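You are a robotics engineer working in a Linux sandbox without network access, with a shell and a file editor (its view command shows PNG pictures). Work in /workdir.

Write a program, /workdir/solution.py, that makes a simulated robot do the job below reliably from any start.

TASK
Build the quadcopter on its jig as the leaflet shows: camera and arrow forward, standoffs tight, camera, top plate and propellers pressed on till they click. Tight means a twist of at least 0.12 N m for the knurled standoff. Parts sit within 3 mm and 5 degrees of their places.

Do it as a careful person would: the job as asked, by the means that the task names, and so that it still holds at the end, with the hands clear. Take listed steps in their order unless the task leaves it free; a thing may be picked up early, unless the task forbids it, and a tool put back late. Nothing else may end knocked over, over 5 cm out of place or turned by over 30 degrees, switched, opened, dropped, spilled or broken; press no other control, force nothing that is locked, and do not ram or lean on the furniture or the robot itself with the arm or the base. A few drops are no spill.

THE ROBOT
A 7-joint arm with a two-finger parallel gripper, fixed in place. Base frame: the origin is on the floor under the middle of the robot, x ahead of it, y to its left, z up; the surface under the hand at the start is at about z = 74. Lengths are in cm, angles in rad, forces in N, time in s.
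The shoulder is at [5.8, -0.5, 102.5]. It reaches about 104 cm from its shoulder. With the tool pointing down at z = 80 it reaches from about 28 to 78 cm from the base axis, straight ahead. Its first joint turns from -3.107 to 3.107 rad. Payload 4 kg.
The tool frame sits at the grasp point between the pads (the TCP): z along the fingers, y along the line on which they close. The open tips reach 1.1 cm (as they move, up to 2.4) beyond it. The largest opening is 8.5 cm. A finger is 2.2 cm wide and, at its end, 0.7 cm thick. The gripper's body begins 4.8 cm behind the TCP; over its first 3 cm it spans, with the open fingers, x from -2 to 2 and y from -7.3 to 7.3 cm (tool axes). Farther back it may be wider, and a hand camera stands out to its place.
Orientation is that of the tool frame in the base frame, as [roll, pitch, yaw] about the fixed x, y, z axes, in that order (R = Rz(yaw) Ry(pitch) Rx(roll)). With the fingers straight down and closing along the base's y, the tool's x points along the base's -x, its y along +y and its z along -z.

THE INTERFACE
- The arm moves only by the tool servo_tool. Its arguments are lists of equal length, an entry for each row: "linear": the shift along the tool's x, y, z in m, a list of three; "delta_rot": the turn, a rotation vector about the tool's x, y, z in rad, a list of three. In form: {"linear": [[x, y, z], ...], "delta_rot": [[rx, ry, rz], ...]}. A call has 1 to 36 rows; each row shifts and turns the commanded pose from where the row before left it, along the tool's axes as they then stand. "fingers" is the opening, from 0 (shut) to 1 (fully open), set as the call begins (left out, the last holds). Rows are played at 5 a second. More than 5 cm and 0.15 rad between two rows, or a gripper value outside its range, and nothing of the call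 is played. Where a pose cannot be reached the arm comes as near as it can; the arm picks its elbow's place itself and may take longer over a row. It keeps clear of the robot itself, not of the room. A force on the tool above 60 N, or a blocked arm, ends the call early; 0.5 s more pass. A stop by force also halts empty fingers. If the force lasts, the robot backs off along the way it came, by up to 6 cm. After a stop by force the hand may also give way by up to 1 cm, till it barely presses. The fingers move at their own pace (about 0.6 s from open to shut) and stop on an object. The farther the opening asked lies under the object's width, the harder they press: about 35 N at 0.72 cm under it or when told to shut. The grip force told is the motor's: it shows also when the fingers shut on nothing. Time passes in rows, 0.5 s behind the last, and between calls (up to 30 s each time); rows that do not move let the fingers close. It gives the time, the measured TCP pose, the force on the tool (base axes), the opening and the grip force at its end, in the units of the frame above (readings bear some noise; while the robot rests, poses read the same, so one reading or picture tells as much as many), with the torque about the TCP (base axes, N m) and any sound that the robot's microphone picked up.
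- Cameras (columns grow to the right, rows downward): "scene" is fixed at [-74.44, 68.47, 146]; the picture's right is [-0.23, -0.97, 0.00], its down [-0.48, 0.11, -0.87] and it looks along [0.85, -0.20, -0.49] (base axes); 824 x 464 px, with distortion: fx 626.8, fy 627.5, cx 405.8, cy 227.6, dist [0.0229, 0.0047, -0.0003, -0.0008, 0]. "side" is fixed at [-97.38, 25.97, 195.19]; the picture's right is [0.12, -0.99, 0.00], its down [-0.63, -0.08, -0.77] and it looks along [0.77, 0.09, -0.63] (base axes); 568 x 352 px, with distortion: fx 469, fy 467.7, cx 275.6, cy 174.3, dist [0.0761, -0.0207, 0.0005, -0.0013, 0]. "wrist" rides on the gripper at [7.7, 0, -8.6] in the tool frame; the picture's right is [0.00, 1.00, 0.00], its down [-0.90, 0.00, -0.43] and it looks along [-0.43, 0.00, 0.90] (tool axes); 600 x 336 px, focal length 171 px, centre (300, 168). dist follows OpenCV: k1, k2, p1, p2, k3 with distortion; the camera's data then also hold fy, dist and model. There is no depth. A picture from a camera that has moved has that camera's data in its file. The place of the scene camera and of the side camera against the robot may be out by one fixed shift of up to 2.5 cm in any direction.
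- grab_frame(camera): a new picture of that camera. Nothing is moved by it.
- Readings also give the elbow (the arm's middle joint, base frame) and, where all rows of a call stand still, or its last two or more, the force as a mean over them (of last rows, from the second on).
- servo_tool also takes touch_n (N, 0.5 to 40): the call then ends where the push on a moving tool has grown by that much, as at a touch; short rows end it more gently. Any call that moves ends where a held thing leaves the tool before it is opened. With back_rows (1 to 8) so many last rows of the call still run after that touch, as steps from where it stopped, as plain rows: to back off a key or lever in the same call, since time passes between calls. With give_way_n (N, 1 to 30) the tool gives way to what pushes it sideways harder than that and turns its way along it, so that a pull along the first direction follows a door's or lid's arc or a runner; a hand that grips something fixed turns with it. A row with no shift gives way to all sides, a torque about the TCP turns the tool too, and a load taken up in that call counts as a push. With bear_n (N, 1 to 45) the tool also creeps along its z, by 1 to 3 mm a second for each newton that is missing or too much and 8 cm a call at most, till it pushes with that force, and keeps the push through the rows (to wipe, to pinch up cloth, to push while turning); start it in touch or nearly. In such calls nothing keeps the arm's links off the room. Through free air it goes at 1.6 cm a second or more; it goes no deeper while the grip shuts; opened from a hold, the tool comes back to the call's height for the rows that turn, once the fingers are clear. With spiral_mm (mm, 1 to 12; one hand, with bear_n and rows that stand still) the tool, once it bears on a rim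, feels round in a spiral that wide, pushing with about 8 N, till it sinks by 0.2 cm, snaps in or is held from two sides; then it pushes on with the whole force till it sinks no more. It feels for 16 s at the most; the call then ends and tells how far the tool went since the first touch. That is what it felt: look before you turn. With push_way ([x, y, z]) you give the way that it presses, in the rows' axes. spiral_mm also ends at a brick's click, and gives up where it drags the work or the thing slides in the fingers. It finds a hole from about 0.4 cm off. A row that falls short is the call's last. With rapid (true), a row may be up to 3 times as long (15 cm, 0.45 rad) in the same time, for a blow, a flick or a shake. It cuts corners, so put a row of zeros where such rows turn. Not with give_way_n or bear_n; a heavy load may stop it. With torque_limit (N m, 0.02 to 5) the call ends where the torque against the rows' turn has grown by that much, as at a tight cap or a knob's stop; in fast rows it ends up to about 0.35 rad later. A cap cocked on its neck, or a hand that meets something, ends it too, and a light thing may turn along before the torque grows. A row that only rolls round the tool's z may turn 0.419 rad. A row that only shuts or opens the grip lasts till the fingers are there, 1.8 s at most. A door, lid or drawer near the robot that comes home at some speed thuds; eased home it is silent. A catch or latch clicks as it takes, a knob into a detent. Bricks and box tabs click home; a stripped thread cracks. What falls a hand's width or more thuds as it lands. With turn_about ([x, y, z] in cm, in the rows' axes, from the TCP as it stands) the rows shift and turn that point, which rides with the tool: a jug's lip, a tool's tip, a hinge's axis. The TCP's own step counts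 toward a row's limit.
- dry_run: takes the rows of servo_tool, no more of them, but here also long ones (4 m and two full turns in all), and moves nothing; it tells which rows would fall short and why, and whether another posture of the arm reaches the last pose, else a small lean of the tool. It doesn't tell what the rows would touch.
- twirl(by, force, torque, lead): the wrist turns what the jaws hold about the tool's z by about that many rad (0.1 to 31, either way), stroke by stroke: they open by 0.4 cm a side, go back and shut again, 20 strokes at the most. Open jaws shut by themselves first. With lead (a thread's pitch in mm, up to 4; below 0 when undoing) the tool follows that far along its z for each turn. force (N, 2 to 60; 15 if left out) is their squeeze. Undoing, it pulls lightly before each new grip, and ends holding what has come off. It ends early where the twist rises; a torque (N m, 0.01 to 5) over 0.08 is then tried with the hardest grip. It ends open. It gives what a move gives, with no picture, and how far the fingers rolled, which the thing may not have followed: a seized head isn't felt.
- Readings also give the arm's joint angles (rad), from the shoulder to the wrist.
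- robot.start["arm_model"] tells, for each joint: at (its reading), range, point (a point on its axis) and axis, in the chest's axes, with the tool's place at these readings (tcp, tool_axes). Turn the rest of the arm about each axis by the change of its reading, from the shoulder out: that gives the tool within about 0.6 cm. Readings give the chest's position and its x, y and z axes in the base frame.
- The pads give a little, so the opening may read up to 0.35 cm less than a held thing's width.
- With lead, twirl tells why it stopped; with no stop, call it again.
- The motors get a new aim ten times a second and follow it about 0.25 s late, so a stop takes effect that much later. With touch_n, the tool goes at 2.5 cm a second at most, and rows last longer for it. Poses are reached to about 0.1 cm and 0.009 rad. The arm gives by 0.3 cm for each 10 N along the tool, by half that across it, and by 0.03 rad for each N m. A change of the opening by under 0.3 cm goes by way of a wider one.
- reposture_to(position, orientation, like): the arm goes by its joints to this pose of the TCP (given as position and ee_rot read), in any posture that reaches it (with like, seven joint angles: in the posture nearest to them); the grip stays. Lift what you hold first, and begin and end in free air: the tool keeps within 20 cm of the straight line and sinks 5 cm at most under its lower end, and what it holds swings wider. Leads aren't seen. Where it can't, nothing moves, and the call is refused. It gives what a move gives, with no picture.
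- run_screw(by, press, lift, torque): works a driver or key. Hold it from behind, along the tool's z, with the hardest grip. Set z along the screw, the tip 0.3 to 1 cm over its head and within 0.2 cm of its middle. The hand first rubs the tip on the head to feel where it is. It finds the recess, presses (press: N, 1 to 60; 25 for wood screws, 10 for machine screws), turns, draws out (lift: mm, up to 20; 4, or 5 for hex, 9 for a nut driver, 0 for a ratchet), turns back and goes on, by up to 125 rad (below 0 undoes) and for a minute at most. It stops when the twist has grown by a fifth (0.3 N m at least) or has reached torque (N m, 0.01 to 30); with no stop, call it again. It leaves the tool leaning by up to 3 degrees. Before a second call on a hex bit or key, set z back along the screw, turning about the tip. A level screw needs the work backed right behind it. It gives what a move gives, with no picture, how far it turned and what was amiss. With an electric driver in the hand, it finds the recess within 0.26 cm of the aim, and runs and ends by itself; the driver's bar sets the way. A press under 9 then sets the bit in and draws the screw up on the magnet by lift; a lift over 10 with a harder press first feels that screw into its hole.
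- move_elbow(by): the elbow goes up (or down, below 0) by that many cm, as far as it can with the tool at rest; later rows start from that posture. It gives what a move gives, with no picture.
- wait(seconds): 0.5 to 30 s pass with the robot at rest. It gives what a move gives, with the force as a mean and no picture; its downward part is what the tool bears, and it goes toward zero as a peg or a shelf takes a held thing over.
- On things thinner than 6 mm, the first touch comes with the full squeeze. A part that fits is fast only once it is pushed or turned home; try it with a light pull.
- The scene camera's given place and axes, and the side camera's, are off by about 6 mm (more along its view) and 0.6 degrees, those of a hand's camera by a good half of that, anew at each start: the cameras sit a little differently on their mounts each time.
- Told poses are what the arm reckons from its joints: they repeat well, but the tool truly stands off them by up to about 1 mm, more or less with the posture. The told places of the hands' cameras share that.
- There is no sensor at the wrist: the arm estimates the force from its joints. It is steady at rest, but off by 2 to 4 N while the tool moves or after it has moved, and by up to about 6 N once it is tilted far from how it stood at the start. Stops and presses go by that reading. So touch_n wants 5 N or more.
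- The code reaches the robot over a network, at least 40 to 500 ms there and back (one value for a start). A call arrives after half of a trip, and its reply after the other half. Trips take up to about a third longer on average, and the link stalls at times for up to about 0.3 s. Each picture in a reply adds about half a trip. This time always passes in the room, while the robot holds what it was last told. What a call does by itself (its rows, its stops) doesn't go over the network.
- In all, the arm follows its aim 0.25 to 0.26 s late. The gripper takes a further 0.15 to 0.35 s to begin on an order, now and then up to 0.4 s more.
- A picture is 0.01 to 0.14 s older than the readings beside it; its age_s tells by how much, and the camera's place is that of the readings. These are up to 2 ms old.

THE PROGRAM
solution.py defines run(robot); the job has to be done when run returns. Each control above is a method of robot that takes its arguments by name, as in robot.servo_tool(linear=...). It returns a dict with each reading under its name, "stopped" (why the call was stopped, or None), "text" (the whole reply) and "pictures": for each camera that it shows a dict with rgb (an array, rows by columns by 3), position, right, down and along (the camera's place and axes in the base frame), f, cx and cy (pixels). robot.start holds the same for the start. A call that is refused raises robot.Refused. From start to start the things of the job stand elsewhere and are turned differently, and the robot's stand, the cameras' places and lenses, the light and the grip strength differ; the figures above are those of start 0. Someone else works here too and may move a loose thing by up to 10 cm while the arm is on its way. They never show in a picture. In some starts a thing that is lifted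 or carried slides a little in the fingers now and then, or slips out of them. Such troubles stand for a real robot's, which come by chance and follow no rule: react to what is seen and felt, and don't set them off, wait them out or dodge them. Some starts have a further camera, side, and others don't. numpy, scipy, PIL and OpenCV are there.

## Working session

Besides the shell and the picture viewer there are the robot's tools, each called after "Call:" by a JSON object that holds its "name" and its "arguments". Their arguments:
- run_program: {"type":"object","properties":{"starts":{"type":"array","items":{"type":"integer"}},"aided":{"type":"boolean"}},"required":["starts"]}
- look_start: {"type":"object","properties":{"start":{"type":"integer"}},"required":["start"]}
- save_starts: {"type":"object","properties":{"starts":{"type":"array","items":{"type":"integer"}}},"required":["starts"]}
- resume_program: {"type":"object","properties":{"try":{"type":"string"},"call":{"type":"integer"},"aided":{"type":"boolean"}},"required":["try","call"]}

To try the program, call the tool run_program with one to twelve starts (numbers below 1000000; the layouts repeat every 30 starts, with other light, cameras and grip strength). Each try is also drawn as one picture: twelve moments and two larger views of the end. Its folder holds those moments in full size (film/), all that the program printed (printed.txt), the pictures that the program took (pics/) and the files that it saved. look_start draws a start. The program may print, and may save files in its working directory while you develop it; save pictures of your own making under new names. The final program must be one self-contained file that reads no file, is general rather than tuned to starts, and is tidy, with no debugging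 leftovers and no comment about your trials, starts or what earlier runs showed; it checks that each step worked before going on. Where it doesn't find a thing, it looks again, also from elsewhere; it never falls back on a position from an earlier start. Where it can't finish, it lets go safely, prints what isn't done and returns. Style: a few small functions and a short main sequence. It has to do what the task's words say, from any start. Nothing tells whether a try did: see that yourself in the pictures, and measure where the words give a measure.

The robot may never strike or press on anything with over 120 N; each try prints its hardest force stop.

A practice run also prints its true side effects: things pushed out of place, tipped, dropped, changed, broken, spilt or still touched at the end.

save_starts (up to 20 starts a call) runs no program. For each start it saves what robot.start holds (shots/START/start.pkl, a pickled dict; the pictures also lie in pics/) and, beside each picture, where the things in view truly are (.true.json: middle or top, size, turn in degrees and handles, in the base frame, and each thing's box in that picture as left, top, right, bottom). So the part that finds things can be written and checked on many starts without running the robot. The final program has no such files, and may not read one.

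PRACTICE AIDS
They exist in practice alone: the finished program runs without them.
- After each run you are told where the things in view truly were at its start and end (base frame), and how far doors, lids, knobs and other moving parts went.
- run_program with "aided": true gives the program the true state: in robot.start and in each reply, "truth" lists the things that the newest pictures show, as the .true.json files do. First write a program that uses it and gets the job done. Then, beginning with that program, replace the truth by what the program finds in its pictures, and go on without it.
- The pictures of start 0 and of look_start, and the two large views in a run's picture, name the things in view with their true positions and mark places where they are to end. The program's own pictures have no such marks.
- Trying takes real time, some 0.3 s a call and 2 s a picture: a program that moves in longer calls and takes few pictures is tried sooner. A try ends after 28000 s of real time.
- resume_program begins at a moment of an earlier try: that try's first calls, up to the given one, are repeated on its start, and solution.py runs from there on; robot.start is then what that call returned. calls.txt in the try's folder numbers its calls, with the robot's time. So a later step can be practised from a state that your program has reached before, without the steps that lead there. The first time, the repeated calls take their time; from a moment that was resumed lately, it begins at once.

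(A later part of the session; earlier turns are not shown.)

```bash
cd /workdir/dev && cat s7_plan.py
```

```text
# ---------------------------------------------------------------- planning

CARRY = 9.5
PLAY = 0.9
STEEPEST = 1.0
MAP_CORNER, MAP_CELL, MAP_SIZE = np.array([-32, -67]), 0.5, (124, 268)


def posture_cost(T):
    """How awkward these poses of the tool are for the arm; inf where it can't take them."""
    up, ahead = -T[..., :3, 2], T[..., :3, 0]
    wrist = T[..., :3, 3] + WRIST * up - SHOULDER
    span, azimuth = norm(wrist), np.arctan2(wrist[..., 1], wrist[..., 0])
    droop = np.arccos(np.clip((span ** 2 + FOREARM ** 2 - UPPER_ARM ** 2) / (2 * span * FOREARM), -1, 1))
    pitch = np.arcsin(wrist[..., 2] / span) - droop
    flat = (up[..., 0] + 1j * up[..., 1]) * np.exp(-1j * azimuth)
    wrist_bend = (flat.real + 1j * up[..., 2]) * -np.exp(-1j * pitch)
    level = ahead - ahead[..., 2:] / (1.000001 + up[..., 2:]) * (up + Z)
    heading = wrap(np.arctan2(level[..., 1], level[..., 0]) - azimuth)
    lean = np.arccos(np.clip(up[..., 2], -1, 1))
    roll = abs(heading - 0.4 * flat.imag) + 0.4 * lean
    able = (span > NEAREST) & (span < FARTHEST) & (wrist_bend.real > -0.35) & (roll < 2.8) & (lean < STEEPEST + 0.15)
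    strain = 0.4 * ramp(span, FARTHEST - 3, FARTHEST) + 0.5 * ramp(roll, 2, 2.8) + 0.8 * ramp(wrist_bend.imag, -0.1, 0.3)
    return np.where(able, lean + strain, np.inf)


def within_reach(T):
    """The pose, shifted toward or away from the shoulder if need be."""
    wrist = place(T, -WRIST * Z) - SHOULDER
    near, far = (np.sqrt(max(span ** 2 - wrist[2] ** 2, 400)) for span in (NEAREST, FARTHEST))
    radius = norm(wrist[:2])
    return shifted(T, wrist * [1, 1, 0] * (np.clip(radius, near, far) / radius - 1))


def lowest(T, corners):
    return (T[..., 2, :3] @ corners.T).min(-1) + T[..., 2, 3]


def hull_of(width):
    return hand_shape(round(min(width, 8.5), 1))


def clearance(T, width, cloud):
    """The gap between the hand and the points that it does not pass over."""
    hull = hull_of(width)
    local = place(inv(T), cloud[cloud[:, 2] > lowest(T, hull.corners) - 0.02])
    return hull.depth(local[(abs(local[:, :2]) < 11).all(1)]).min(initial=9)


def crowding(T, width, cloud):
    """The cost of working the fingers here; inf where they would hit something."""
    room = min(clearance(T, width + PLAY, cloud), clearance(T, width, cloud))
    return np.inf if room < 0.08 else 1.5 * ramp(room, 0.7, 0) ** 2


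def grounded(T, shape, level=0):
    return shifted(T, (level - lowest(T, shape.corners)) * Z)


def setting_down(kind, held, width, give=0.0):
    """The most upright way to let go of a held part on the bench: its pose then, the rest it falls to, and the cost."""
    for rest in kind.rests:
        lean = swing(-(rest @ inv(held))[:3, 2], Z)
        excess = max(norm(lean) - STEEPEST - give, 0)
        T = grounded(pose(turn=unit(lean) * excess) @ rest, kind.shape)
        steady = kind.steady if tilt_of(rest) < 0.1 else 0.4
        if excess < steady + 0.06 + give and lowest(T @ inv(held), hull_of(width).corners) > -0.08 - 3 * give:
            return T, rest, tilt_of(rest) + 0.5 * excess
    return grounded(kind.rests[0], kind.shape), kind.rests[0], np.inf


class Grip:
    """A pose of the tool in a part's frame."""

    def __init__(self, kind, T, width, cost):
        self.kind, self.pose, self.width = kind, T, width
        self.lean = np.arccos(np.clip(-T[2, 2], -1, 1))
        blind = T[:2, 0] @ T[:2, 3] > 5
        self.cost = cost + 0.3 * blind

    @cached_property
    def extra(self):
        """What it costs if the grip can't stand the part upright; inf if the hand would hit the part itself."""
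        cloud = place(inv(self.pose), self.kind.shape.cloud)
        if any(hull_of(self.width + play).depth(cloud).min() < room for play, room in ((0, -.05), (.3, .03), (PLAY, .03))):
            return np.inf
        return 2 * setting_down(self.kind, inv(self.pose), self.width)[2]


@lru_cache(None)
def pad_poses(width, height, steep):
    """Poses of the tool on a handle, leaning about the line of closing, each with what it costs."""
    line, poses = np.linspace(0.01, height, 12)[:, None] * Z, []
    for flip, lean in product((0, np.pi), np.arange(-9, 10) * np.pi / 18):
        T = yawed(flip) @ DOWN @ pose(turn=lean * Y)
        low = -np.sign(T[2, 0] + 1e-9)
        corner, inward = (1.1 * low, 0, reach_of_tips(width)), -low * np.sign(T[0, 0])
        aslant = steep and abs(lean) > 0.6
        offsets = (.9, .6, .3, -.3, -.6) if aslant else [max(0.3, 1.1 - 1.7 * abs(lean))] * int(abs(lean) < 0.9)
        for offset, level in product(offsets, (-.4, 0, .2, .4, .6)[1 - aslant:]):
            G = pose((-inward * offset, 0, level * height)) @ T @ inv(pose(corner))
            on_pad = place(inv(G), line)
            share = np.mean((abs(on_pad[:, 0]) < 1.11) & (on_pad[:, 2] < corner[2]))
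            if share > 0.3:
                poses.append((G, 0.5 * abs(lean) + 3 * (1 - share) ** 2 + 0.2 * abs(level)))
    return poses


@lru_cache(None)
def grips_of(kind):
    return [Grip(kind, frame @ G, width, cost + more) for frame, width, height, cost in kind.handles
            for G, more in pad_poses(width, height, len(kind.rests) > 1)]


def righting_grips(kind, rest):
    """Poses of the tool, one of each direction, that take a part from this rest and can stand it upright."""
    rest, poses = grounded(rest, kind.shape), {}
    for grip in grips_of(kind):
        direction = tuple(grip.pose[:3, :3].round(2).ravel())
        if direction not in poses and grip.lean < STEEPEST + kind.steady + 0.06:
            if lowest(rest @ grip.pose, hull_of(grip.width).corners) > 0.05 and grip.extra < 1.5:
                poses[direction] = rest @ grip.pose
    return np.reshape(list(poses.values()), (-1, 4, 4))


Plan = namedtuple("Plan", "grip seat cost")


def choose_grip(thing, cloud, floor, failures, seats=None):
    """The cheapest grip on the thing. With seats, only one that also works at one of them."""
    limit = 0.01 if thing.kind is STANDOFF else 0.36
    grips = [grip for grip in grips_of(thing.kind) if seats is None or grip.lean < limit]
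    if seats is not None and any(sits_over(thing, seat) for seat in seats):
        seats = seats[[np.argmax(seats[:, :3, 0] @ thing.T[:3, 0])]]
    poses = np.array([grip.pose for grip in grips])
    tools = thing.T @ poses
    costs = [grip.cost for grip in grips] + posture_cost(tools) + 0.1 * posture_cost(shifted(tools, 3 * Z))
    for T in failures:
        costs += 1.2 * (norm(tools[:, :3, 3] - T[:3, 3]) < 1.5) * (abs(tools[:, :3, 1] @ T[:3, 1]) > 0.95)
    there = np.zeros((1, len(grips)))
    if seats is not None:
        there = posture_cost(seats[:, None] @ poses) + posture_cost(shifted(seats[:, None] @ poses, 3 * Z))
    near = cloud[norm(cloud - thing.middle) < 40]
    best = Plan(None, None, np.inf)
    for i in np.argsort(costs + there.min(0)):
        grip = grips[i]
        if costs[i] + there[:, i].min() >= best.cost:
            break
        if lowest(tools[i], hull_of(grip.width).corners) < floor or costs[i] + grip.extra >= best.cost:
            continue
        cost = costs[i] + grip.extra + crowding(tools[i], grip.width, near)
        for k in np.argsort(there[:, i]):
            if cost + there[k, i] < best.cost:
                seat = None if seats is None else seats[k]
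                total = cost + there[k, i] + (0 if seat is None else crowding(seat @ grip.pose, grip.width, cloud))
                if total < best.cost:
                    best = Plan(grip, seat, total)
    return best


def sits_over(thing, seat):
    """Whether the part is already on the studs, pins or socket of its seat."""
    off = gap(thing.T, seat, thing.shape.middle)
    turned = 0 if thing.kind.spins else abs(off[5])
    return norm(off[:2]) < 0.25 and -0.4 < off[2] < thing.kind.entry and tilt_of(thing.T) < 0.12 and turned < 0.08


def overhang(upper, lower):
    """How many points of one thing lie over the other."""
    if norm(upper.middle - lower.middle) > upper.shape.radius + lower.shape.radius:
        return 0
    eye, points = place(inv(lower.T), lower.middle + 1000 * Z), place(inv(lower.T), upper.cloud)
    distance = lower.shape.cast(eye, unit(points - eye))[0]
    return np.sum(np.isfinite(distance) & (distance > norm(points - eye)))


class Bench:
    """What is known of the bench: the jig, the leaflet, the loose parts and the fitted ones."""

    def __init__(self, jig, leaflet):
        self.jig, self.leaflet, self.floor = jig, leaflet, jig[2, 3]
        self.loose, self.built, self.lifted, self.failures, self.doubts, self.bad_spots = [], [], [], [], [], []
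        self.fixed = [(JIG, jig), (RACKS, jig)]
        self.fixed_cloud = np.vstack([place(T, shape.cloud) for shape, T in [*self.fixed, (LEAFLET_ROOM, leaflet)]])
        self.airframe = [Thing(kind, jig @ seat) for kind, seat in STEPS]

    def bodies(self, without=None):
        return self.fixed + bodies(thing for thing in self.built + self.loose if thing is not without)

    def cloud(self, things):
        return np.vstack([self.fixed_cloud, *(thing.cloud for thing in self.built + things)])

    def others(self, thing):
        return [other for other in self.loose if other is not thing]

    def wanted(self):
        return Counter(kind for kind, _ in STEPS) - Counter(thing.kind for thing in self.built)

    def update(self, views, point=None, radius=65):
        """Find the loose parts anew, all of them or those round a point."""
        middle = np.zeros(2) if point is None else place(inv(self.jig), point)[:2]
        low, high = np.maximum(middle - radius, (-30, -64)), np.minimum(middle + radius, (25, 64))
        near = [thing for thing in self.loose if abs(place(inv(self.jig), thing.middle)[:2] - middle).max() < radius]
        far = [thing for thing in self.loose if thing not in near]
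        for view in views:
            view.confine([(BENCH_TOP, self.jig)])
            view.disregard([(LEAFLET_ROOM, self.leaflet), *bodies(self.built + far)])
        unseen = self.wanted() - Counter(thing.kind for thing in far if thing.trust > 0.4 and not self.doubted(thing))
        fresh = detect(self.wanted(), views, self.jig, low, (*high, 8 if self.built else 4),
                       self.fixed + bodies(self.built + far), near, [kind for kind in self.wanted() if not unseen[kind]])
        ranked = sorted(fresh + far, key=lambda thing: self.doubted(thing) - thing.trust - 0.25 * (thing in fresh))
        self.loose = [thing for kind, count in self.wanted().items() for thing in [t for t in ranked if t.kind is kind][:count]]
        return [thing for thing in fresh if thing in self.loose]

    def doubted(self, thing):
        """Whether eyes or fingers have twice failed to find such a part here."""
        return sum(doubt.kind is thing.kind and norm(doubt.middle - thing.middle) < 2.5 for doubt in self.doubts) > 1

    def lying_on(self, thing):
        return [other for other in self.others(thing) if overhang(other, thing) > max(3, overhang(thing, other))]

    def plan(self, thing, seats=None):
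        return choose_grip(thing, self.cloud(self.others(thing)), self.floor, self.failures, seats)

    def first_to_move(self, thing, waiting=()):
        """The part that has to go first for this one to come free: itself, one on it, one beside it, or None."""
        hindering, free = self.lying_on(thing), self.plan(thing).grip is not None
        if not free and (grip := choose_grip(thing, self.cloud([]), self.floor, self.failures).grip):
            hindering += sorted(self.others(thing), key=lambda t: clearance(thing.T @ grip.pose, grip.width + PLAY, t.cloud))[:1]
        for other in hindering:
            if other not in waiting and (first := self.first_to_move(other, (*waiting, thing))):
                return first
        return thing if free else None

    def in_the_way(self, seat):
        """The loose parts that are on the jig or close to a seat."""
        def on_jig(thing):
            return abs(place(inv(self.jig), thing.cloud)[:, :2]).max(1).min() < 9.5

        return [t for t in self.loose if (on_jig(t) or seat.distance(t.cloud).min() < 1) and not self.doubted(t)]

    def cells(self, points):
        """Where the points are on a map of the bench."""
        index = np.int32((place(inv(self.jig), points)[..., :2] - MAP_CORNER) / MAP_CELL)
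        return tuple(np.moveaxis(np.clip(index, 0, np.array(MAP_SIZE) - 1), -1, 0))

    def ceiling(self):
        """A map of the height at which a part can be carried."""
        cloud = np.vstack([place(T, shape.cloud) for shape, T in [*self.bodies(), (CLUTTER, self.jig)]])
        heights = np.full(MAP_SIZE, self.floor + 3.9)
        np.maximum.at(heights, self.cells(cloud), cloud[:, 2])
        return cv2.dilate(heights, np.ones((13, 13))) + 1.3

    def room(self):
        """A map of the distance from anything that a part should not be put on."""
        free = np.zeros(MAP_SIZE, np.uint8)
        free[28:110, 8:-8] = 1
        unsearched = self.lifted if len(self.loose) + len(self.built) + 1 < len(STEPS) else []
        free[self.cells(self.cloud(self.loose + self.airframe + unsearched))] = 0
        return cv2.distanceTransform(cv2.erode(free, np.ones((2, 2))), cv2.DIST_L2, 3) * MAP_CELL

    def free_spot(self, load, width, start):
        """A pose on the bare bench for the held part, from which it is easy to take again."""
        room, (release, rest, _) = self.room(), setting_down(load.kind, load.T, width, 0.06)
        spots = place(self.jig, np.array(list(product(np.arange(-16, 23, 1.0), np.arange(-60, 60, 1.0), [0]))))
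        away = norm((spots - SHOULDER)[:, :2])
        spots = spots[(room[self.cells(spots)] > 1.5) & (away > 32) & (away < 66)]
        frames = turned_at_random(6000, np.pi)
        frames[:, :3, 3] = CHANCE.choice(spots, len(frames))
        frames = frames @ pose(-place(release, load.shape.middle) * [1, 1, 0])
        poses, rim = frames @ release, thinned(load.shape.cloud, 1.5)
        gaps = room[self.cells(np.einsum("nij,mj->nmi", poses[:, :3, :3], rim) + poses[:, None, :3, 3])].min(1)
        tools = poses @ inv(load.T)
        costs = (posture_cost(tools) + 0.1 * posture_cost(shifted(tools, 6 * Z)) + 3 * ramp(gaps, 4, 0) ** 2
                 + 0.008 * norm(tools[:, :3, 3] - start) + ramp(norm((poses[:, :3, 3] - SHOULDER)[:, :2]), 64, 72))
        if tilt_of(rest) > 0.1:
            costs += posture_cost(frames[:, None] @ righting_grips(load.kind, rest)).min(1, initial=4) + 2 * ramp(gaps, 7, 0)
        for point in self.bad_spots:
            costs += 2 * (norm(poses[:, :3, 3] - point) < 8)
        cloud = self.cloud(self.loose)
        order = np.argsort(costs + 50 * (gaps < 0.4))[:25]
        return poses[min(order, key=lambda i: costs[i] + min(crowding(tools[i], width, cloud), 9))]
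```

```bash
cd /workdir/dev && cat s8_act.py
```

```text
# ---------------------------------------------------------------- handling parts

class Trouble(Exception):
    """A step went otherwise than planned."""


class Worker:
    """The hand at the bench. `load` is the part in the fingers, posed in the tool's frame."""

    def __init__(self, hand, bench):
        self.hand, self.bench, self.load, self.grip_width = hand, bench, None, 0
        _W[:] = [self]  #dev

    # -------- moving

    def points(self):
        """Points all over the hand and its load, in the tool's frame."""
        hulls = [hull_of(width) for width in (self.hand.width, 1.5)]
        load = [place(self.load.T, self.load.shape.cloud)] if self.load else []
        return np.vstack([*(hull.corners for hull in hulls), hulls[0].cloud, *load])

    def raised(self, T, level=CARRY, way=Z):
        """The pose, drawn back along a way till the hand and its load are above a level."""
        return shifted(T, way / way[2] * max(0, self.bench.floor + level - lowest(T, self.points())))

    def clears_leaflet(self, T):
        points = np.vstack([self.points(), hull_of(8.5).cloud])
        return LEAFLET_ROOM.depth(place(inv(self.bench.leaflet) @ T, points)).min() > 0.5

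    def forward(self, T):
        """The pose, brought toward the robot till it is level with the jig."""
        return shifted(T, self.bench.jig[:3, 0] * max(0, -place(inv(self.bench.jig), T[:3, 3])[0]))

    def route(self, *stops):
        """Poses over the stops, clear of all that stands on the bench. A load is kept low."""
        path = [stops[0], *(T for A, B in zip(stops, stops[1:]) for T in between(A, B, 4.2, 0.135))]
        ceiling, points = np.maximum(self.bench.ceiling(), 0 if self.load else self.bench.floor + CARRY), self.points()
        needed = []
        for T in path:
            swept = place(within_reach(T), points)
            needed.append(T[2, 3] + max(0, (ceiling[self.bench.cells(swept)] - swept[:, 2]).max()))
        return [within_reach(shifted(T, (max(needed[max(k - 1, 0):k + 2]) - T[2, 3]) * Z)) for k, T in enumerate(path)]

    def travel(self, goal, **options):
        """Rise and go over the goal, round the leaflet."""
        for _ in range(2):
            A = self.hand.aim
            for via in ([], [self.forward(A)], [self.forward(goal)], [self.forward(A), self.forward(goal)]):
                path = self.route(A, *via, goal)
                if all(map(self.clears_leaflet, path[1:-1])):
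                    break
            arrived = self.hand.go(*path, step=4.9, **options)
            self.check_load()
            if arrived:
                return
            note('travel short', extra(self.hand), self.hand.joints.round(2))  #dev
            self.straighten()
        raise Trouble("the arm does not get there")

    def straighten(self):
        """Rise, and bring the elbow up and the wrist back from its stops."""
        hand = self.hand
        hand.go(self.raised(hand.aim, CARRY + 3))
        hand.play([hand.aim @ yawed(share * hand.joints[6]) for share in np.linspace(0, 0.15, 5)])
        for level, lean in ((18, 0), (28, 0), (38, 1.1)):
            hand.go(within_reach(self.raised(self.forward(hand.aim), level)))
            ahead = bearing(hand.aim)
            upright = over(45, ahead, self.bench.floor + level + 6, 0)
            if hand.unfold(tool_pose(upright[:3, 3], ahead, polar(lean, ahead - np.pi / 2))):
                break
        note(' straight', hand.joints.round(2))  #dev
        self.check_load()

    def move(self, *goals, **options):
        arrived = self.hand.go(*goals, **options)
        self.check_load()
        if not arrived:
            raise Trouble(f"the arm stopped: {self.hand.stopped}")

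    def feel(self, goal, step, force=7):
        """Go toward the goal till something is touched. Tells how far it still is."""
        self.hand.go(goal, step=step, touch_n=force)
        self.check_load()
        return norm((self.hand.tool - goal)[:3, 3])

    @property
    def slipped(self):
        return "left the tool" in (self.hand.stopped or "") or self.hand.width < 0.5 * self.grip_width

    def check_load(self):
        if self.load and self.slipped:
            raise Trouble("the part slipped out")

    # -------- looking

    def look(self):
        return self.hand.look((BENCH, self.bench.jig))

    def viewpoint(self, T, point):
        """The pose, shifted till the leaflet neither touches the hand nor hides the point."""
        leaflet = self.bench.leaflet
        side = place(inv(leaflet), point)[1]
        way = leaflet[:3, 1] * np.sign(side) if abs(side) > 22 else leaflet[:3, 0]
        for shift in range(40):
            goal = within_reach(shifted(T, shift * way))
            sight = place(inv(leaflet), np.linspace(place(goal, LENS), point, 12)[:-2])
            if self.clears_leaflet(goal) and (shift > 10 or LEAFLET_ROOM.depth(sight).min() > 1):
                return goal
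        return within_reach(self.forward(T))

    def views_of(self, point, level=CARRY, offsets=((0, 5.5), (10, 0), (0, -5.5))):
        """Pictures of a point from some places above it."""
        if self.hand.twisted:
            self.straighten()
        away = (point - SHOULDER) * [1, 1, 0]
        roll = np.clip(wrap(lean_and_heading(self.hand.aim)[1] - bearing(self.hand.aim)), -1.6, 1.6)
        lean = np.interp(norm(away), (22, 32, 62, 90), (-.25, 0, 0, .7)) * np.cross(unit(away), Z)
        T = tool_pose(point, np.arctan2(away[1], away[0]) + roll, lean)
        views = []
        for x, y in offsets:
            self.travel(self.viewpoint(self.raised(T @ pose((-x, y, 0)), level, -T[:3, 2]), point), fingers=1)
            views.append(self.look())
        return views

    def look_round(self, point):
        fresh = self.bench.update(self.views_of(point, 16, ((-6, 8), (10, 0), (-6, -8))), point, 18)
        note('look round', place(inv(self.bench.jig), point).round(0), [(t.kind.name[:6], round(float(t.trust), 2)) for t in fresh])  #dev

    def survey(self):
        self.travel(over(45, bearing(self.hand.aim), self.bench.floor + 21, 1.57), fingers=1)
        self.bench.update(survey(self.hand, self.bench.jig))
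        report(self.bench)  #dev

    def examine(self, thing):
        """The part as close views show it, or None if it isn't there."""
        bench, views = self.bench, self.views_of(thing.middle)
        fresh = bench.update(views, thing.middle, 9)
        found = min((t for t in fresh if t.kind is thing.kind), key=lambda t: norm(t.middle - thing.middle), default=thing)
        needed = 0.3 if found in fresh else 0.55 if all(t.distance(thing.middle) > 0.3 for t in fresh) else np.inf
        found.views, bench.loose = views, bench.others(found)
        if needed < 1 and self.refit(found) > needed:
            bench.loose.append(found)
            return found
        note(' not found', thing.kind.name, fp(inv(self.bench.jig) @ thing.T), needed, off_truth(thing))  #dev
        bench.doubts.append(Thing(thing.kind, thing.T))
        self.look_round(thing.middle)

    def refit(self, thing, bonus=0.0):
        """Fit the part to its views, lying level if they allow it. Gives the support."""
        others, shape, floor = self.bench.bodies(thing), thing.shape, self.bench.floor
        T, share = identify(thing, thing.views, others, floor, bonus)
        if thing.kind is STANDOFF and abs(T[2, 2]) < 0.7:
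            T = T @ yawed(np.arctan2(-T[2, 0], T[2, 1]))
        turn = swing(T[:3, :3] @ thing.kind.rest_of(T)[2, :3], Z)
        if norm(turn) < 0.2:
            level = nudged(T, np.r_[0, 0, 0, turn], place(T, shape.middle))
            level, its_share = fit(shape, level, thing.views, others, (2, 2), (.5, .5, .5, 1e-4, 1e-4, .2))
            T = level if its_share > share - 0.03 else T
        thing.T = grounded(T, shape, floor) if lowest(T, shape.corners) < floor + 0.25 else T
        note(' fit', thing.kind.name, fp(inv(self.bench.jig) @ thing.T), 'sup %.2f' % share, off_truth(thing))  #dev
        return share

    def refit_load(self):
        """See how the part sits in the fingers. If it is not where it was, it is looked for where it can have slid to."""
        view, load, others = self.look(), self.load, self.bench.bodies()
        tool, pads = view.tool, reach_of_tips(self.grip_width) * Z - Z

        def attempt(x=0, z=0, swivel=0, spin=0):
            start = nudged(load.T, np.r_[x, 0, z, swivel * Y], pads) @ yawed(spin)
            T, share = fit(load.shape, tool @ start, [view], others, (4, 3, 2, 2), (.2, .1, .2, .04, .15, .06), axes=tool[:3, :3])
            off = gap(inv(tool) @ T, load.T, place(inv(load.T), pads))
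            return share - 0.15 * norm(off[:3]) - 0.25 * norm(off[3:]), share, inv(tool) @ T

        best = attempt()
        if best[0] < (0.3 if load.kind is STANDOFF else 0.55):
            slides = [*product((-.4, 0, .4), (0, .4, .8), (-.5, -.25, 0, .25, .5)), (0, 0, 0, -.25), (0, 0, 0, .25)]
            other = max((attempt(*slide) for slide in slides), key=lambda a: a[0])
            note('  wide %.2f %.2f' % (best[0], other[0]))  #dev
            best = other if other[0] > best[0] + 0.12 else best
        note(' held', fm(gap(best[2], load.T, load.shape.middle)), 'sup %.2f w %.2f' % (best[1], self.hand.width), off_truth(Thing(load.kind, tool @ best[2])))  #dev
        if best[1] < 0.25:
            raise Trouble("the part is not seen in the fingers")
        load.T = best[2]

    # -------- taking and putting down

    def approach(self, thing, grip):
        """Bring the fingers over the part and look at it once more. Gives the pose of the tool on it."""
        goal = thing.T @ grip.pose
        back, top = -goal[:3, 2], thing.cloud[:, 2].max() - self.bench.floor
        self.travel(self.raised(goal, CARRY, back), fingers=min(1, (grip.width + PLAY) / 8.5))
        self.move(self.raised(shifted(goal, 3 * back), top + 0.5, back), step=2.5)
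        view, before = self.look(), thing.T
        edges = Edges(thing.shape, before, view, self.bench.bodies(thing), 3)
        note(' hover col %.2f sup %.2f n %d' % (evidence(thing.shape, thing.T[None], [view])[1][0], support([edges], thing.T), len(edges.points)))  #dev
        if evidence(thing.shape, before[None], [view])[1][0] < 0.1 or support([edges], before) < 0.22:
            raise Trouble("the part has moved")
        thing.views.append(view)
        self.refit(thing, 0.05)
        thing.views = []
        if norm(turn_of(thing.T @ inv(before))) > 0.7:
            raise Trouble("the part lies otherwise")
        return thing.T @ grip.pose

    def grasp(self, thing, grip):
        hand, goal = self.hand, self.approach(thing, grip)
        back = -goal[:3, 2]
        self.bench.failures.append(goal)
        self.move(shifted(goal, back * ((hand.aim - goal)[:3, 3] @ back)))
        if self.feel(shifted(goal, 0.4 * back), 0.5, 8) > 0.3 or self.feel(goal, 0.2, 9) > 0.3:
            raise Trouble("the fingers met something")
        hand.open(0, 3)
        note(' shut', '%.2f of %.2f' % (hand.width, grip.width), hand.force.round(0))  #dev
        if not -0.35 < hand.width - grip.width < 0.35:
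            hand.open(max(hand.width, grip.width) + PLAY)
            self.bench.doubts.append(Thing(thing.kind, thing.T))
            raise Trouble("the grip has the wrong width")
        self.bench.loose.remove(thing)
        self.load, self.grip_width = Thing(thing.kind, inv(hand.tool) @ thing.T), grip.width

    def lift(self):
        if self.load.kind in (BOTTOM, CLAMP, TOP):
            self.bench.lifted.append(Thing(self.load.kind, self.hand.tool @ self.load.T))
        if self.feel(shifted(self.hand.aim, 1.5 * Z), 0.5, 20) > 0.5:
            self.let_go()
            raise Trouble("the part is caught")
        self.travel(self.hand.aim)
        self.refit_load()
        self.bench.failures.pop()

    def let_go(self):
        """Open the fingers a little and draw them back. Gives the part as it was left."""
        thing, self.load = Thing(self.load.kind, self.hand.tool @ self.load.T, 0.6), None
        if self.hand.width < self.grip_width + 0.5:
            self.hand.open(self.grip_width + PLAY, 2)
        self.withdraw()
        return thing

    def withdraw(self):
        back = -self.hand.aim[:3, 2]
        if lowest(self.hand.aim, self.points()) < self.bench.floor + CARRY - 0.5:
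            self.hand.go(shifted(self.hand.aim, 2 * back), step=1)
            self.hand.go(within_reach(self.raised(self.hand.aim, CARRY, back)))

    def put_aside(self, look=True):
        """Stand the held part on a free spot."""
        bench = self.bench
        spot = bench.free_spot(self.load, self.grip_width, self.hand.aim[:3, 3])
        bench.bad_spots.append(spot[:3, 3])
        self.travel(spot @ inv(self.load.T))
        if look:
            self.refit_load()
        goal = self.raised(spot @ inv(self.load.T), 0)
        spare = lowest(goal, hull_of(self.grip_width).corners) - bench.floor
        self.move(shifted(goal, 2.5 * Z), step=2.5)
        if self.feel(shifted(goal, 0.4 * Z), 0.5) > 0.6:
            raise Trouble("the spot is taken")
        self.feel(shifted(goal, -np.clip(spare, 0.1, 0.6) * Z), 0.12, 6)
        note(' aside', fp(inv(self.bench.jig) @ spot), fm(gap(self.hand.tool @ self.load.T, spot, np.zeros(3))), self.hand.force.round(0))  #dev
        bench.bad_spots.pop()
        bench.loose.append(self.let_go())

    def recover(self):
        """Get the hand free and empty, and see what lies under it."""
        for _ in range(3):
            with suppress(Trouble):
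                if self.load and not self.slipped:
                    return self.put_aside(look=False)
        if self.load and not self.slipped:
            self.hand.go(shifted(self.hand.aim, (self.bench.floor - lowest(self.hand.aim, self.points())) * Z), step=0.5, touch_n=7)
        point = place(self.hand.tool @ self.load.T, self.load.shape.middle) if self.load else self.hand.tool[:3, 3].copy()
        point[2] = self.bench.floor + 1
        if self.load:
            self.let_go()
        self.withdraw()
        with suppress(Trouble):
            self.look_round(point)

    # -------- fitting

    def height(self, seat):
        return (self.hand.tool @ self.load.T)[2, 3] - seat[2, 3]

    def bear(self, force, rows, **options):
        """Push down with a force, then ease off."""
        hand = self.hand
        hand.play([hand.aim] * rows, bear_n=force, push_way=(-hand.aim[2, :3]).tolist(), **options)
        hand.aim = shifted(hand.tool, -0.03 * max(hand.force[2], 0) * Z)
        note(' bear', force, options, hand.force.round(0), extra(hand))  #dev
        self.check_load()
        hand.play([shifted(hand.aim, 0.03 * max(hand.force[2] - 4, 0) * Z)])

    def lower(self, seat):
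        """Let the held part down, feeling for its place if it stands up. Tells whether it got there."""
        kind = self.load.kind
        self.feel(shifted(seat, -0.15 * Z) @ inv(self.load.T), 0.25)
        note(' down', fm(gap(self.hand.tool @ self.load.T, seat, np.zeros(3))), self.hand.force.round(0), extra(self.hand))  #dev
        for _ in range(3):
            before = self.height(seat)
            if before > kind.stop:
                self.bear(20 if kind.clicks else 10, 3, spiral_mm=3)
                note(' after', fm(gap(self.hand.tool @ self.load.T, seat, np.zeros(3))))  #dev
            if self.height(seat) > before - 0.2:
                break
        return self.height(seat) <= kind.stop

    def thread(self, seat):
        """Bring the held part down over its studs, pins or socket."""
        kind = self.load.kind
        self.travel(shifted(seat, (kind.entry + 0.8) * Z) @ inv(self.load.T))
        for _ in range(3):
            self.move(shifted(seat, (kind.entry + 0.8) * Z) @ inv(self.load.T), step=2.5)
            self.refit_load()
            goal = seat @ inv(self.load.T)
            if tilt_of(goal @ DOWN) > 0.55 or clearance(goal, self.grip_width, self.bench.cloud([])) < -0.25:
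                raise Trouble("the part has shifted in the fingers")
            self.move(shifted(goal, (kind.entry + 0.4) * Z))
            if self.lower(seat):
                return
        raise Trouble("the part does not go on")

    def click(self, seat, clicks):
        """Press till a click has been heard. Without one, the part has to stand a light pull."""
        for force in (15, 25, 35):
            if self.hand.clicks == clicks:
                self.bear(force, 8)
                note(' pressed', fm(gap(self.hand.tool @ self.load.T, seat, np.zeros(3))))  #dev
        if self.hand.clicks == clicks and self.feel(shifted(self.hand.aim, 0.9 * Z), 0.1) < 0.2:
            raise Trouble("the part does not click")

    def centre(self, seat):
        """Take up the play of the arm that the held propeller is on. Gives the propeller's pose."""
        here, jig = (self.hand.tool @ self.load.T)[:3, 3], self.bench.jig
        off = (min((place(jig, polar(14, a)) for a in DIAGONALS), key=lambda p: norm(p - here)) - here) * [1, 1, 0]
        if norm(off) > 0.15:
            self.feel(shifted(self.hand.aim, off), 0.06)
            note(' centre', (off * 10).round(1), self.hand.force.round(0), extra(self.hand))  #dev
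        return shifted(seat, (self.hand.tool @ self.load.T - seat)[:3, 3] * [1, 1, 0])

    def tighten(self, seat):
        """Screw the standoff down, with the hand on its axis."""
        hand = self.hand
        if norm((hand.tool - seat)[:2, 3]) > 0.15 or tilt_of(hand.tool @ DOWN) > 0.04:
            note(' recentre', (hand.tool - seat)[:2, 3].round(2), round(tilt_of(hand.tool @ DOWN), 2))  #dev
            load, self.load = self.load, None
            hand.open(self.grip_width + PLAY, 2)
            self.move(tool_pose(place(seat, 4.7 * Z), lean_and_heading(hand.aim)[1]), step=0.5)
            self.load = Thing(STANDOFF, inv(hand.tool) @ shifted(seat, 0.4 * Z))
        for _ in range(5):
            hand.read(hand.robot.twirl(by=21, force=15, torque=0.2, lead=0.8))
            hand.aim = hand.tool
            note(' twirl', fm(gap(self.hand.tool @ self.load.T, seat, np.zeros(3)))[:16], extra(hand))  #dev
            if "rose to the torque" in hand.text:
                return
        self.let_go()
        raise Trouble("the standoff does not get tight")

    def confirm(self, thing):
        """Check that a part sits on its seat, the right way round."""
        views, others = [self.look()], self.bench.bodies()
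        for _ in range(2):
            T, share = fit(thing.shape, thing.T, views, others, (5, 3, 2), (.3, .3, .3, .1, .1, .1))
            off = gap(T, thing.T, thing.shape.middle)
            rival = max((fit(thing.shape, T @ guise, views, others, (3, 2))[1] for guise in thing.kind.guises), default=0)
            note(' end', fm(off), 'sup %.2f rival %.2f col %.2f' % (share, rival, evidence(thing.shape, thing.T[None], views)[1][0]), off_truth(thing))  #dev
            if share > max(0.35, rival - 0.06) and norm(off[:3]) < 0.28 and norm(off[3:5 if thing.kind is STANDOFF else 6]) < 0.08:
                return self.bench.built.append(thing)
            views = views + self.views_of(thing.middle) if len(views) == 1 else views
        raise Trouble("the part is not on its seat")

    def install(self, thing, plan):
        """Take the part to its seat, unless it is there already, and make it fast."""
        self.grasp(thing, plan.grip)
        clicks, seat = self.hand.clicks, plan.seat
        if not (sits_over(thing, seat) and self.lower(seat)):
            self.lift()
            self.thread(seat)
        if thing.kind.clicks:
            self.click(seat, clicks)
        if thing.kind in PROPELLERS:
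            seat = self.centre(seat)
        if thing.kind is STANDOFF:
            self.tighten(seat)
        self.let_go()
        self.confirm(Thing(thing.kind, seat))

    def find_seat(self, seat, carriers):
        """Move a seat to where the part that carries it is: the airframe has some play."""
        carrier = min((t for t in self.bench.built if t.kind in carriers), key=lambda t: norm(t.middle - seat.middle))
        views = self.views_of(seat.middle)
        T, share = fit(carrier.shape, carrier.T, views, self.bench.bodies(carrier), (4, 3, 2), (.05, .05, .05, 1e-4, 1e-4, .05))
        note(' seat', fm(gap(T, carrier.T, place(inv(carrier.T), seat.middle))), 'sup %.2f' % share)  #dev
        if share > 0.4:
            seat.T, carrier.T = shifted(seat.T, (T @ inv(carrier.T) @ seat.T - seat.T)[:3, 3] * [1, 1, 0]), T
```

```bash
cd /workdir/dev && cat s9_main.py s0_dev.py lib.py
```

```text
# ---------------------------------------------------------------- the job

def survey(hand, jig):
    """Pictures of the whole bench from two arcs."""
    ahead, views = bearing(jig @ DOWN), []
    for radius, z, roll, sweep in ((52, 21, 1.57, np.linspace(1.1, -1.1, 9)), (60, 25, 0, np.linspace(-1, 1, 6))):
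        for azimuth in ahead + sweep:
            start = bearing(hand.aim)
            hand.go(*(over(radius, a, jig[2, 3] + z, roll) for a in np.linspace(start, azimuth, 2 + int(abs(azimuth - start) / 0.4))[1:]))
            views.append(hand.look((BENCH, jig)))
    return views


def search(worker, kind):
    """The handiest loose part of the kind. If none is known, the bench is searched from above and then from close by."""
    bench = worker.bench
    places = [thing.middle for thing in bench.lifted] + [None]
    places += list(place(bench.jig, [(x, y, 1) for y in (25, 50, 0, -25, -50) for x in (10, -12)]))
    for point in places:
        if any(thing.kind is kind and not bench.doubted(thing) for thing in bench.loose):
            break
        worker.survey() if point is None else worker.look_round(point)
    return min((thing for thing in bench.loose if thing.kind is kind), default=None,
               key=lambda t: 200 * bench.doubted(t) + 50 * len(bench.lying_on(t)) + norm(t.middle - bench.jig[:3, 3]))


def advance(worker, thing, seat=None, urge=0):
    """One move toward fitting a part: move what hinders it, stand it where it can be taken straight, or fit it."""
    bench = worker.bench
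    for _ in range(4):
        thing = worker.examine(thing)
        if thing is None:
            return
        first = bench.first_to_move(thing)
        if first is thing or first is None:
            break
        note(' first', first.kind.name)  #dev
        thing, seat = first, None
    if first is None or not thing.views:
        raise Trouble("no way to take the part")
    plan = bench.plan(thing)
    if seat:
        direct = bench.plan(thing, seat.T @ thing.kind.turns)
        plan = direct if direct.cost < plan.cost + 1.5 + urge else plan
    note(' plan', 'aside' if plan.seat is None else 'direct', 'at %.1f %.1f %.1f' % tuple(plan.grip.pose[:3, 3]), 'w %.1f lean %.0f cost %.2f' % (plan.grip.width, np.degrees(plan.grip.lean), plan.cost))  #dev
    if plan.seat is None:
        worker.grasp(thing, plan.grip)
        worker.lift()
        worker.put_aside()
    else:
        worker.install(thing, plan)


def fit_part(worker, seat):
    """Tells whether the part got onto its seat."""
    bench, count = worker.bench, len(worker.bench.built)
    note('==', seat.kind.name, 't %.0f cpu %.0f' % (worker.hand.time, _tm.process_time()))  #dev
    for tries in range(14):
        try:
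            if seat.kind in (CAMERA, *PROPELLERS) and tries % 4 == 0:
                worker.find_seat(seat, [CLAMP] if seat.kind is CAMERA else ARMS)
            thing = search(worker, seat.kind)
            if thing is None:
                return False
            hindering = [other for other in bench.in_the_way(seat) if other is not thing]
            advance(worker, hindering[0]) if hindering else advance(worker, thing, seat, 0.5 * tries)
        except Trouble as trouble:
            note('!!', trouble, extra(worker.hand))  #dev
            worker.recover()
        if len(bench.built) > count:
            return True
    return False


def run(robot):
    cv2.setNumThreads(1)
    hand = Hand(robot)
    jig, views = locate_jig(hand)
    if jig is None:
        return print("Nothing is built: the jig was not found.")
    views = views[1:] + survey(hand, jig)
    worker = Worker(hand, Bench(jig, find_leaflet(jig, views)))
    worker.bench.update(views)
    del views
    report(worker.bench)  #dev
    for number, seat in enumerate(worker.bench.airframe):
        if not fit_part(worker, seat):
            print("Not fitted:", ", ".join(kind.name for kind, _ in STEPS[number:]))
            break
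    with suppress(Trouble):
        worker.travel(over(40, bearing(jig @ DOWN), jig[2, 3] + 25, 0), fingers=1)
    finish(worker)  #dev
import pickle as _pk, time as _tm  #dev
_N = [0, '']  #dev
_LOG = ['log.txt']  #dev
def note(*a): print(f'[{_N[0]}]', *a, file=open(_LOG[0], 'a'))  #dev
def fm(g): return '[' + ' '.join('%.1f' % x for x in np.r_[g[:3] * 10, np.degrees(g[3:])]) + ']'  #dev
def fp(T): return '(%.1f %.1f %.2f y%.0f t%.0f)' % (*T[:3, 3], np.degrees(np.arctan2(T[1, 0], T[0, 0])), np.degrees(tilt_of(T)))  #dev
def extra(h): return ' / '.join(l for l in h.text.split('\n') if not l.startswith(('time_s', 'position', 'ee_rot', 'contact_f', 'ft_t', 'gripper_w', 'grip_f', 'joint', 'elbow', 'chest', 'mean f'))).split('; the commanded')[0].replace('the force on the tool changed by as much as was asked', 'TOUCH')[:250]  #dev
def keep(reply, h):  #dev
    _TRUTH[:] = reply.get('truth') or []; _N[0] += 1; p = dict(reply['pictures']['wrist']); p['rgb'] = cv2.imencode('.png', np.uint8(p['rgb']))[1]  #dev
    _pk.dump((p, h.tool, h.width, dict(vars(h.mount)), reply.get('truth'), state()), open(f'v{_N[0]:03d}.pkl', 'wb'))  #dev
_W = []  #dev
def state():  #dev
    if not _W: return None  #dev
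    w = _W[0]; b = w.bench; f = lambda L: [(t.kind.name, t.T, t.trust) for t in L]  #dev
    return dict(jig=b.jig, leaflet=b.leaflet, loose=f(b.loose), built=f(b.built), load=f([w.load] if w.load else []), width=w.grip_width, time=w.hand.time)  #dev
def heard(h):  #dev
    for l in h.text.split('\n'):  #dev
        if l.startswith('heard'): note('  ~', l[:60], 't %.1f' % h.time)  #dev
VERBOSE = 0  #dev
_TRUTH = []  #dev
_NAMES = {'antenna top plate': 'top plate', 'blue motor arm': 'blue arm', 'red motor arm': 'red arm', 'blue speed controller board': 'speed controller', 'green flight controller board': 'flight controller', 'knurled standoff': 'standoff', 'orange nose camera': 'camera', 'studded bottom plate': 'bottom plate'}  #dev
def off_truth(t):  #dev
    c = [u for u in _TRUTH if _NAMES.get(u['name'], u['name']) == t.kind.name]  #dev
    if not c: return ''  #dev
    w = place(t.T, t.shape.corners); m = (w.min(0) + w.max(0)) / 2 if 0 else t.middle  #dev
    u = min(c, key=lambda u: norm(np.array(u['centre']) - m)); d = (np.array(u['centre']) - m) * 10  #dev
    return '' if norm(d) > 50 else 'T(%.0f %.0f %.0f t%s)' % (*d, u.get('tilt', 0))  #dev
def report(b):  #dev
    note('leaflet', fp(inv(b.jig) @ b.leaflet), 'missing', [(k.name, n) for k, n in (b.wanted() - Counter(t.kind for t in b.loose)).items()], 'weak', [(t.kind.name, round(t.trust, 2)) for t in b.loose if t.trust < .3])  #dev
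    _pk.dump((b.jig, b.leaflet, [(t.kind.name, t.T, t.trust) for t in b.loose]), open(f'bench{_N[0]:03d}.pkl', 'wb'))  #dev
def finish(w):  #dev
    w.look(); print('built', len(w.bench.built), 't %.0f cpu %.0f' % (w.hand.time, _tm.process_time()))  #dev
import sys,glob,os,pickle,json,time; sys.path.insert(0,'/workdir/dev')
from u import sheet,gain,truth,P
for f in ['s1_shapes.py','s0_dev.py']+sorted(os.path.basename(f) for f in glob.glob('/workdir/dev/s[2-9]_*.py')): exec(compile(open('/workdir/dev/'+f).read(),f,'exec'))
_LOG[0]='/dev/stdout'
np.set_printoptions(precision=2,suppress=True,linewidth=200)
def rd(run,start=None): return sorted(glob.glob(f'/workdir/runs/{run}*'+(f'_start{start}' if start is not None else '')))[-1]
def raw(d,n):
    p,tool,w,m,tr,*st=pickle.load(open(f'{d}/v{n:03d}.pkl','rb')); p['state']=st[0] if st else None; p['rgb']=cv2.imdecode(p['rgb'],1); return p,tool,w,m,tr
def lv(d,n,mount=None,bench=None):
    p,tool,w,m,tr=raw(d,n)
    if mount is None:
        mount=Mount(inv(tool)@told_pose(p))
        if isinstance(m,dict): vars(mount).update(m)
        else: mount.error=m
    st=p['state']; v=View(p,tool,w,mount,bench or (st and (BENCH,st['jig']))); v.truth=tr; v.n=n; v.state=st; return v
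def things(L): return [Thing(next(k for k in KINDS if k.name==n),T,t) for n,T,t in L]
def bench_of(st):
    b=Bench(st['jig'],st['leaflet']); b.loose=things(st['loose']); b.built=things(st['built']); return b
def pics(d,ns,cols=4,box=(150,40,450,280),fx=1.5,path='/tmp/a.png'):
    L=[]
    for n in ns:
        im=np.ascontiguousarray(gain(raw(d,n)[0]['rgb'],1.35)[box[1]:box[3],box[0]:box[2]]); cv2.putText(im,str(n),(3,14),0,.5,(255,0,255),1); L.append(im)
    sheet(L,cols,path,fx)
NAMES={'antenna top plate':TOP,'blue motor arm':ARMS[0],'red motor arm':ARMS[1],'blue propeller':PROPELLERS[0],'red propeller':PROPELLERS[1],'blue speed controller board':CONTROLLER,'clamp plate':CLAMP,'green flight controller board':FLIGHT,'knurled standoff':STANDOFF,'orange nose camera':CAMERA,'studded bottom plate':BOTTOM}
KINDS=list(NAMES.values())
def draw(v,bs,fx=2,g=1.25,col=(0,255,0)):
    im=cv2.resize(gain(v.rgb,g),None,fx=fx,fy=fx,interpolation=cv2.INTER_CUBIC)
    for sh,T in bs:
        idx=outline(sh,T,v,[])[0]
        for p in v.pixels(place(T,sh.edge[idx])): im[int((p[1]+.5)*fx),int((p[0]+.5)*fx)]=col
    return im
def mosaic(V,J,things,c=.2,extra=()):
    x,y=np.meshgrid(np.arange(-32,28,c),np.arange(-62,62,c),indexing='ij'); G=place(J,np.dstack([x,y,0*x+.7]))
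    acc=np.zeros(x.shape+(3,)); W=np.zeros(x.shape)
    for v in V:
        w=v.lookup(v.open,G)/(norm(G-v.eye)/(v.eye[2]-74))**24; acc+=v.colours(v.pixels(G))*w[...,None]; W+=w
    im=np.uint8(np.clip(acc/(W[...,None]+1e-30)*170,0,255)); px=lambda p:np.int32(((place(inv(J),p)[...,:2]+[32,62])/c)[...,::-1])
    for sh,T in [(t.shape,t.T) for t in things]+list(extra):
        for cs,_ in sh.pieces: cv2.polylines(im,[cv2.convexHull(px(place(T,cs)))],True,(0,255,0),1)
    for t in things: cv2.putText(im,'%s%.0f'%(t.kind.name.split()[-1][:1]+t.kind.name[:2],t.trust*100),tuple(map(int,px(t.middle)+[8,-8])),0,.4,(255,0,255),1)
    return im
PAL=np.array([[255,0,0],[0,80,255],[0,200,0],[255,128,0],[0,0,0],[255,230,0]],float)
def classes(v):
    L=LIKE[:6][:,v.codes]; im=np.einsum('phw,pc->hwc',L,PAL)+(1-L.sum(0).clip(0,1))[...,None]*190; im[v.codes==0]=(255,180,255); return np.uint8(im.clip(0,255))
def zoom(v,c,r,im=None,size=230):
    p=v.pixels(np.array(c,float)); h=r*v.focal/((c-v.eye)@v.camera[:3,2]); k=size/2/h
    im=np.uint8(np.clip(v.rgb/v.white*170,0,255)) if im is None else im; f=im.shape[0]/v.rgb.shape[0]
    return cv2.warpAffine(im,np.array([[k/f,0,size/2-k*p[0]+(k/f-k)*.5],[0,k/f,size/2-k*p[1]+(k/f-k)*.5]]),(size,size),flags=cv2.INTER_LINEAR)
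def overlay(v,bs,c,r,size=300,others=(),reach=2):
    """zoomed crop with model edges: green = found, magenta = not"""
    im=np.ascontiguousarray(zoom(v,c,r,size=size)); p=v.pixels(np.array(c,float)); k=size/2/(r*v.focal/((c-v.eye)@v.camera[:3,2]))
    for sh,T in bs:
        e=Edges(sh,T,v,others,reach)
        if not len(e.points): continue
        h=ramp(e.quality,.05,.3)*ramp(abs(e.misfit(T)),1.3,.5)
        for q,hh in zip((v.pixels(place(T,e.points))-p)*k+size/2,h): cv2.circle(im,(int(q[0]),int(q[1])),1,(0,255,0) if hh>.5 else (255,0,255),-1)
    return im
def label(im,t): cv2.putText(im,str(t),(3,13),0,.42,(255,255,0),1); return im
```

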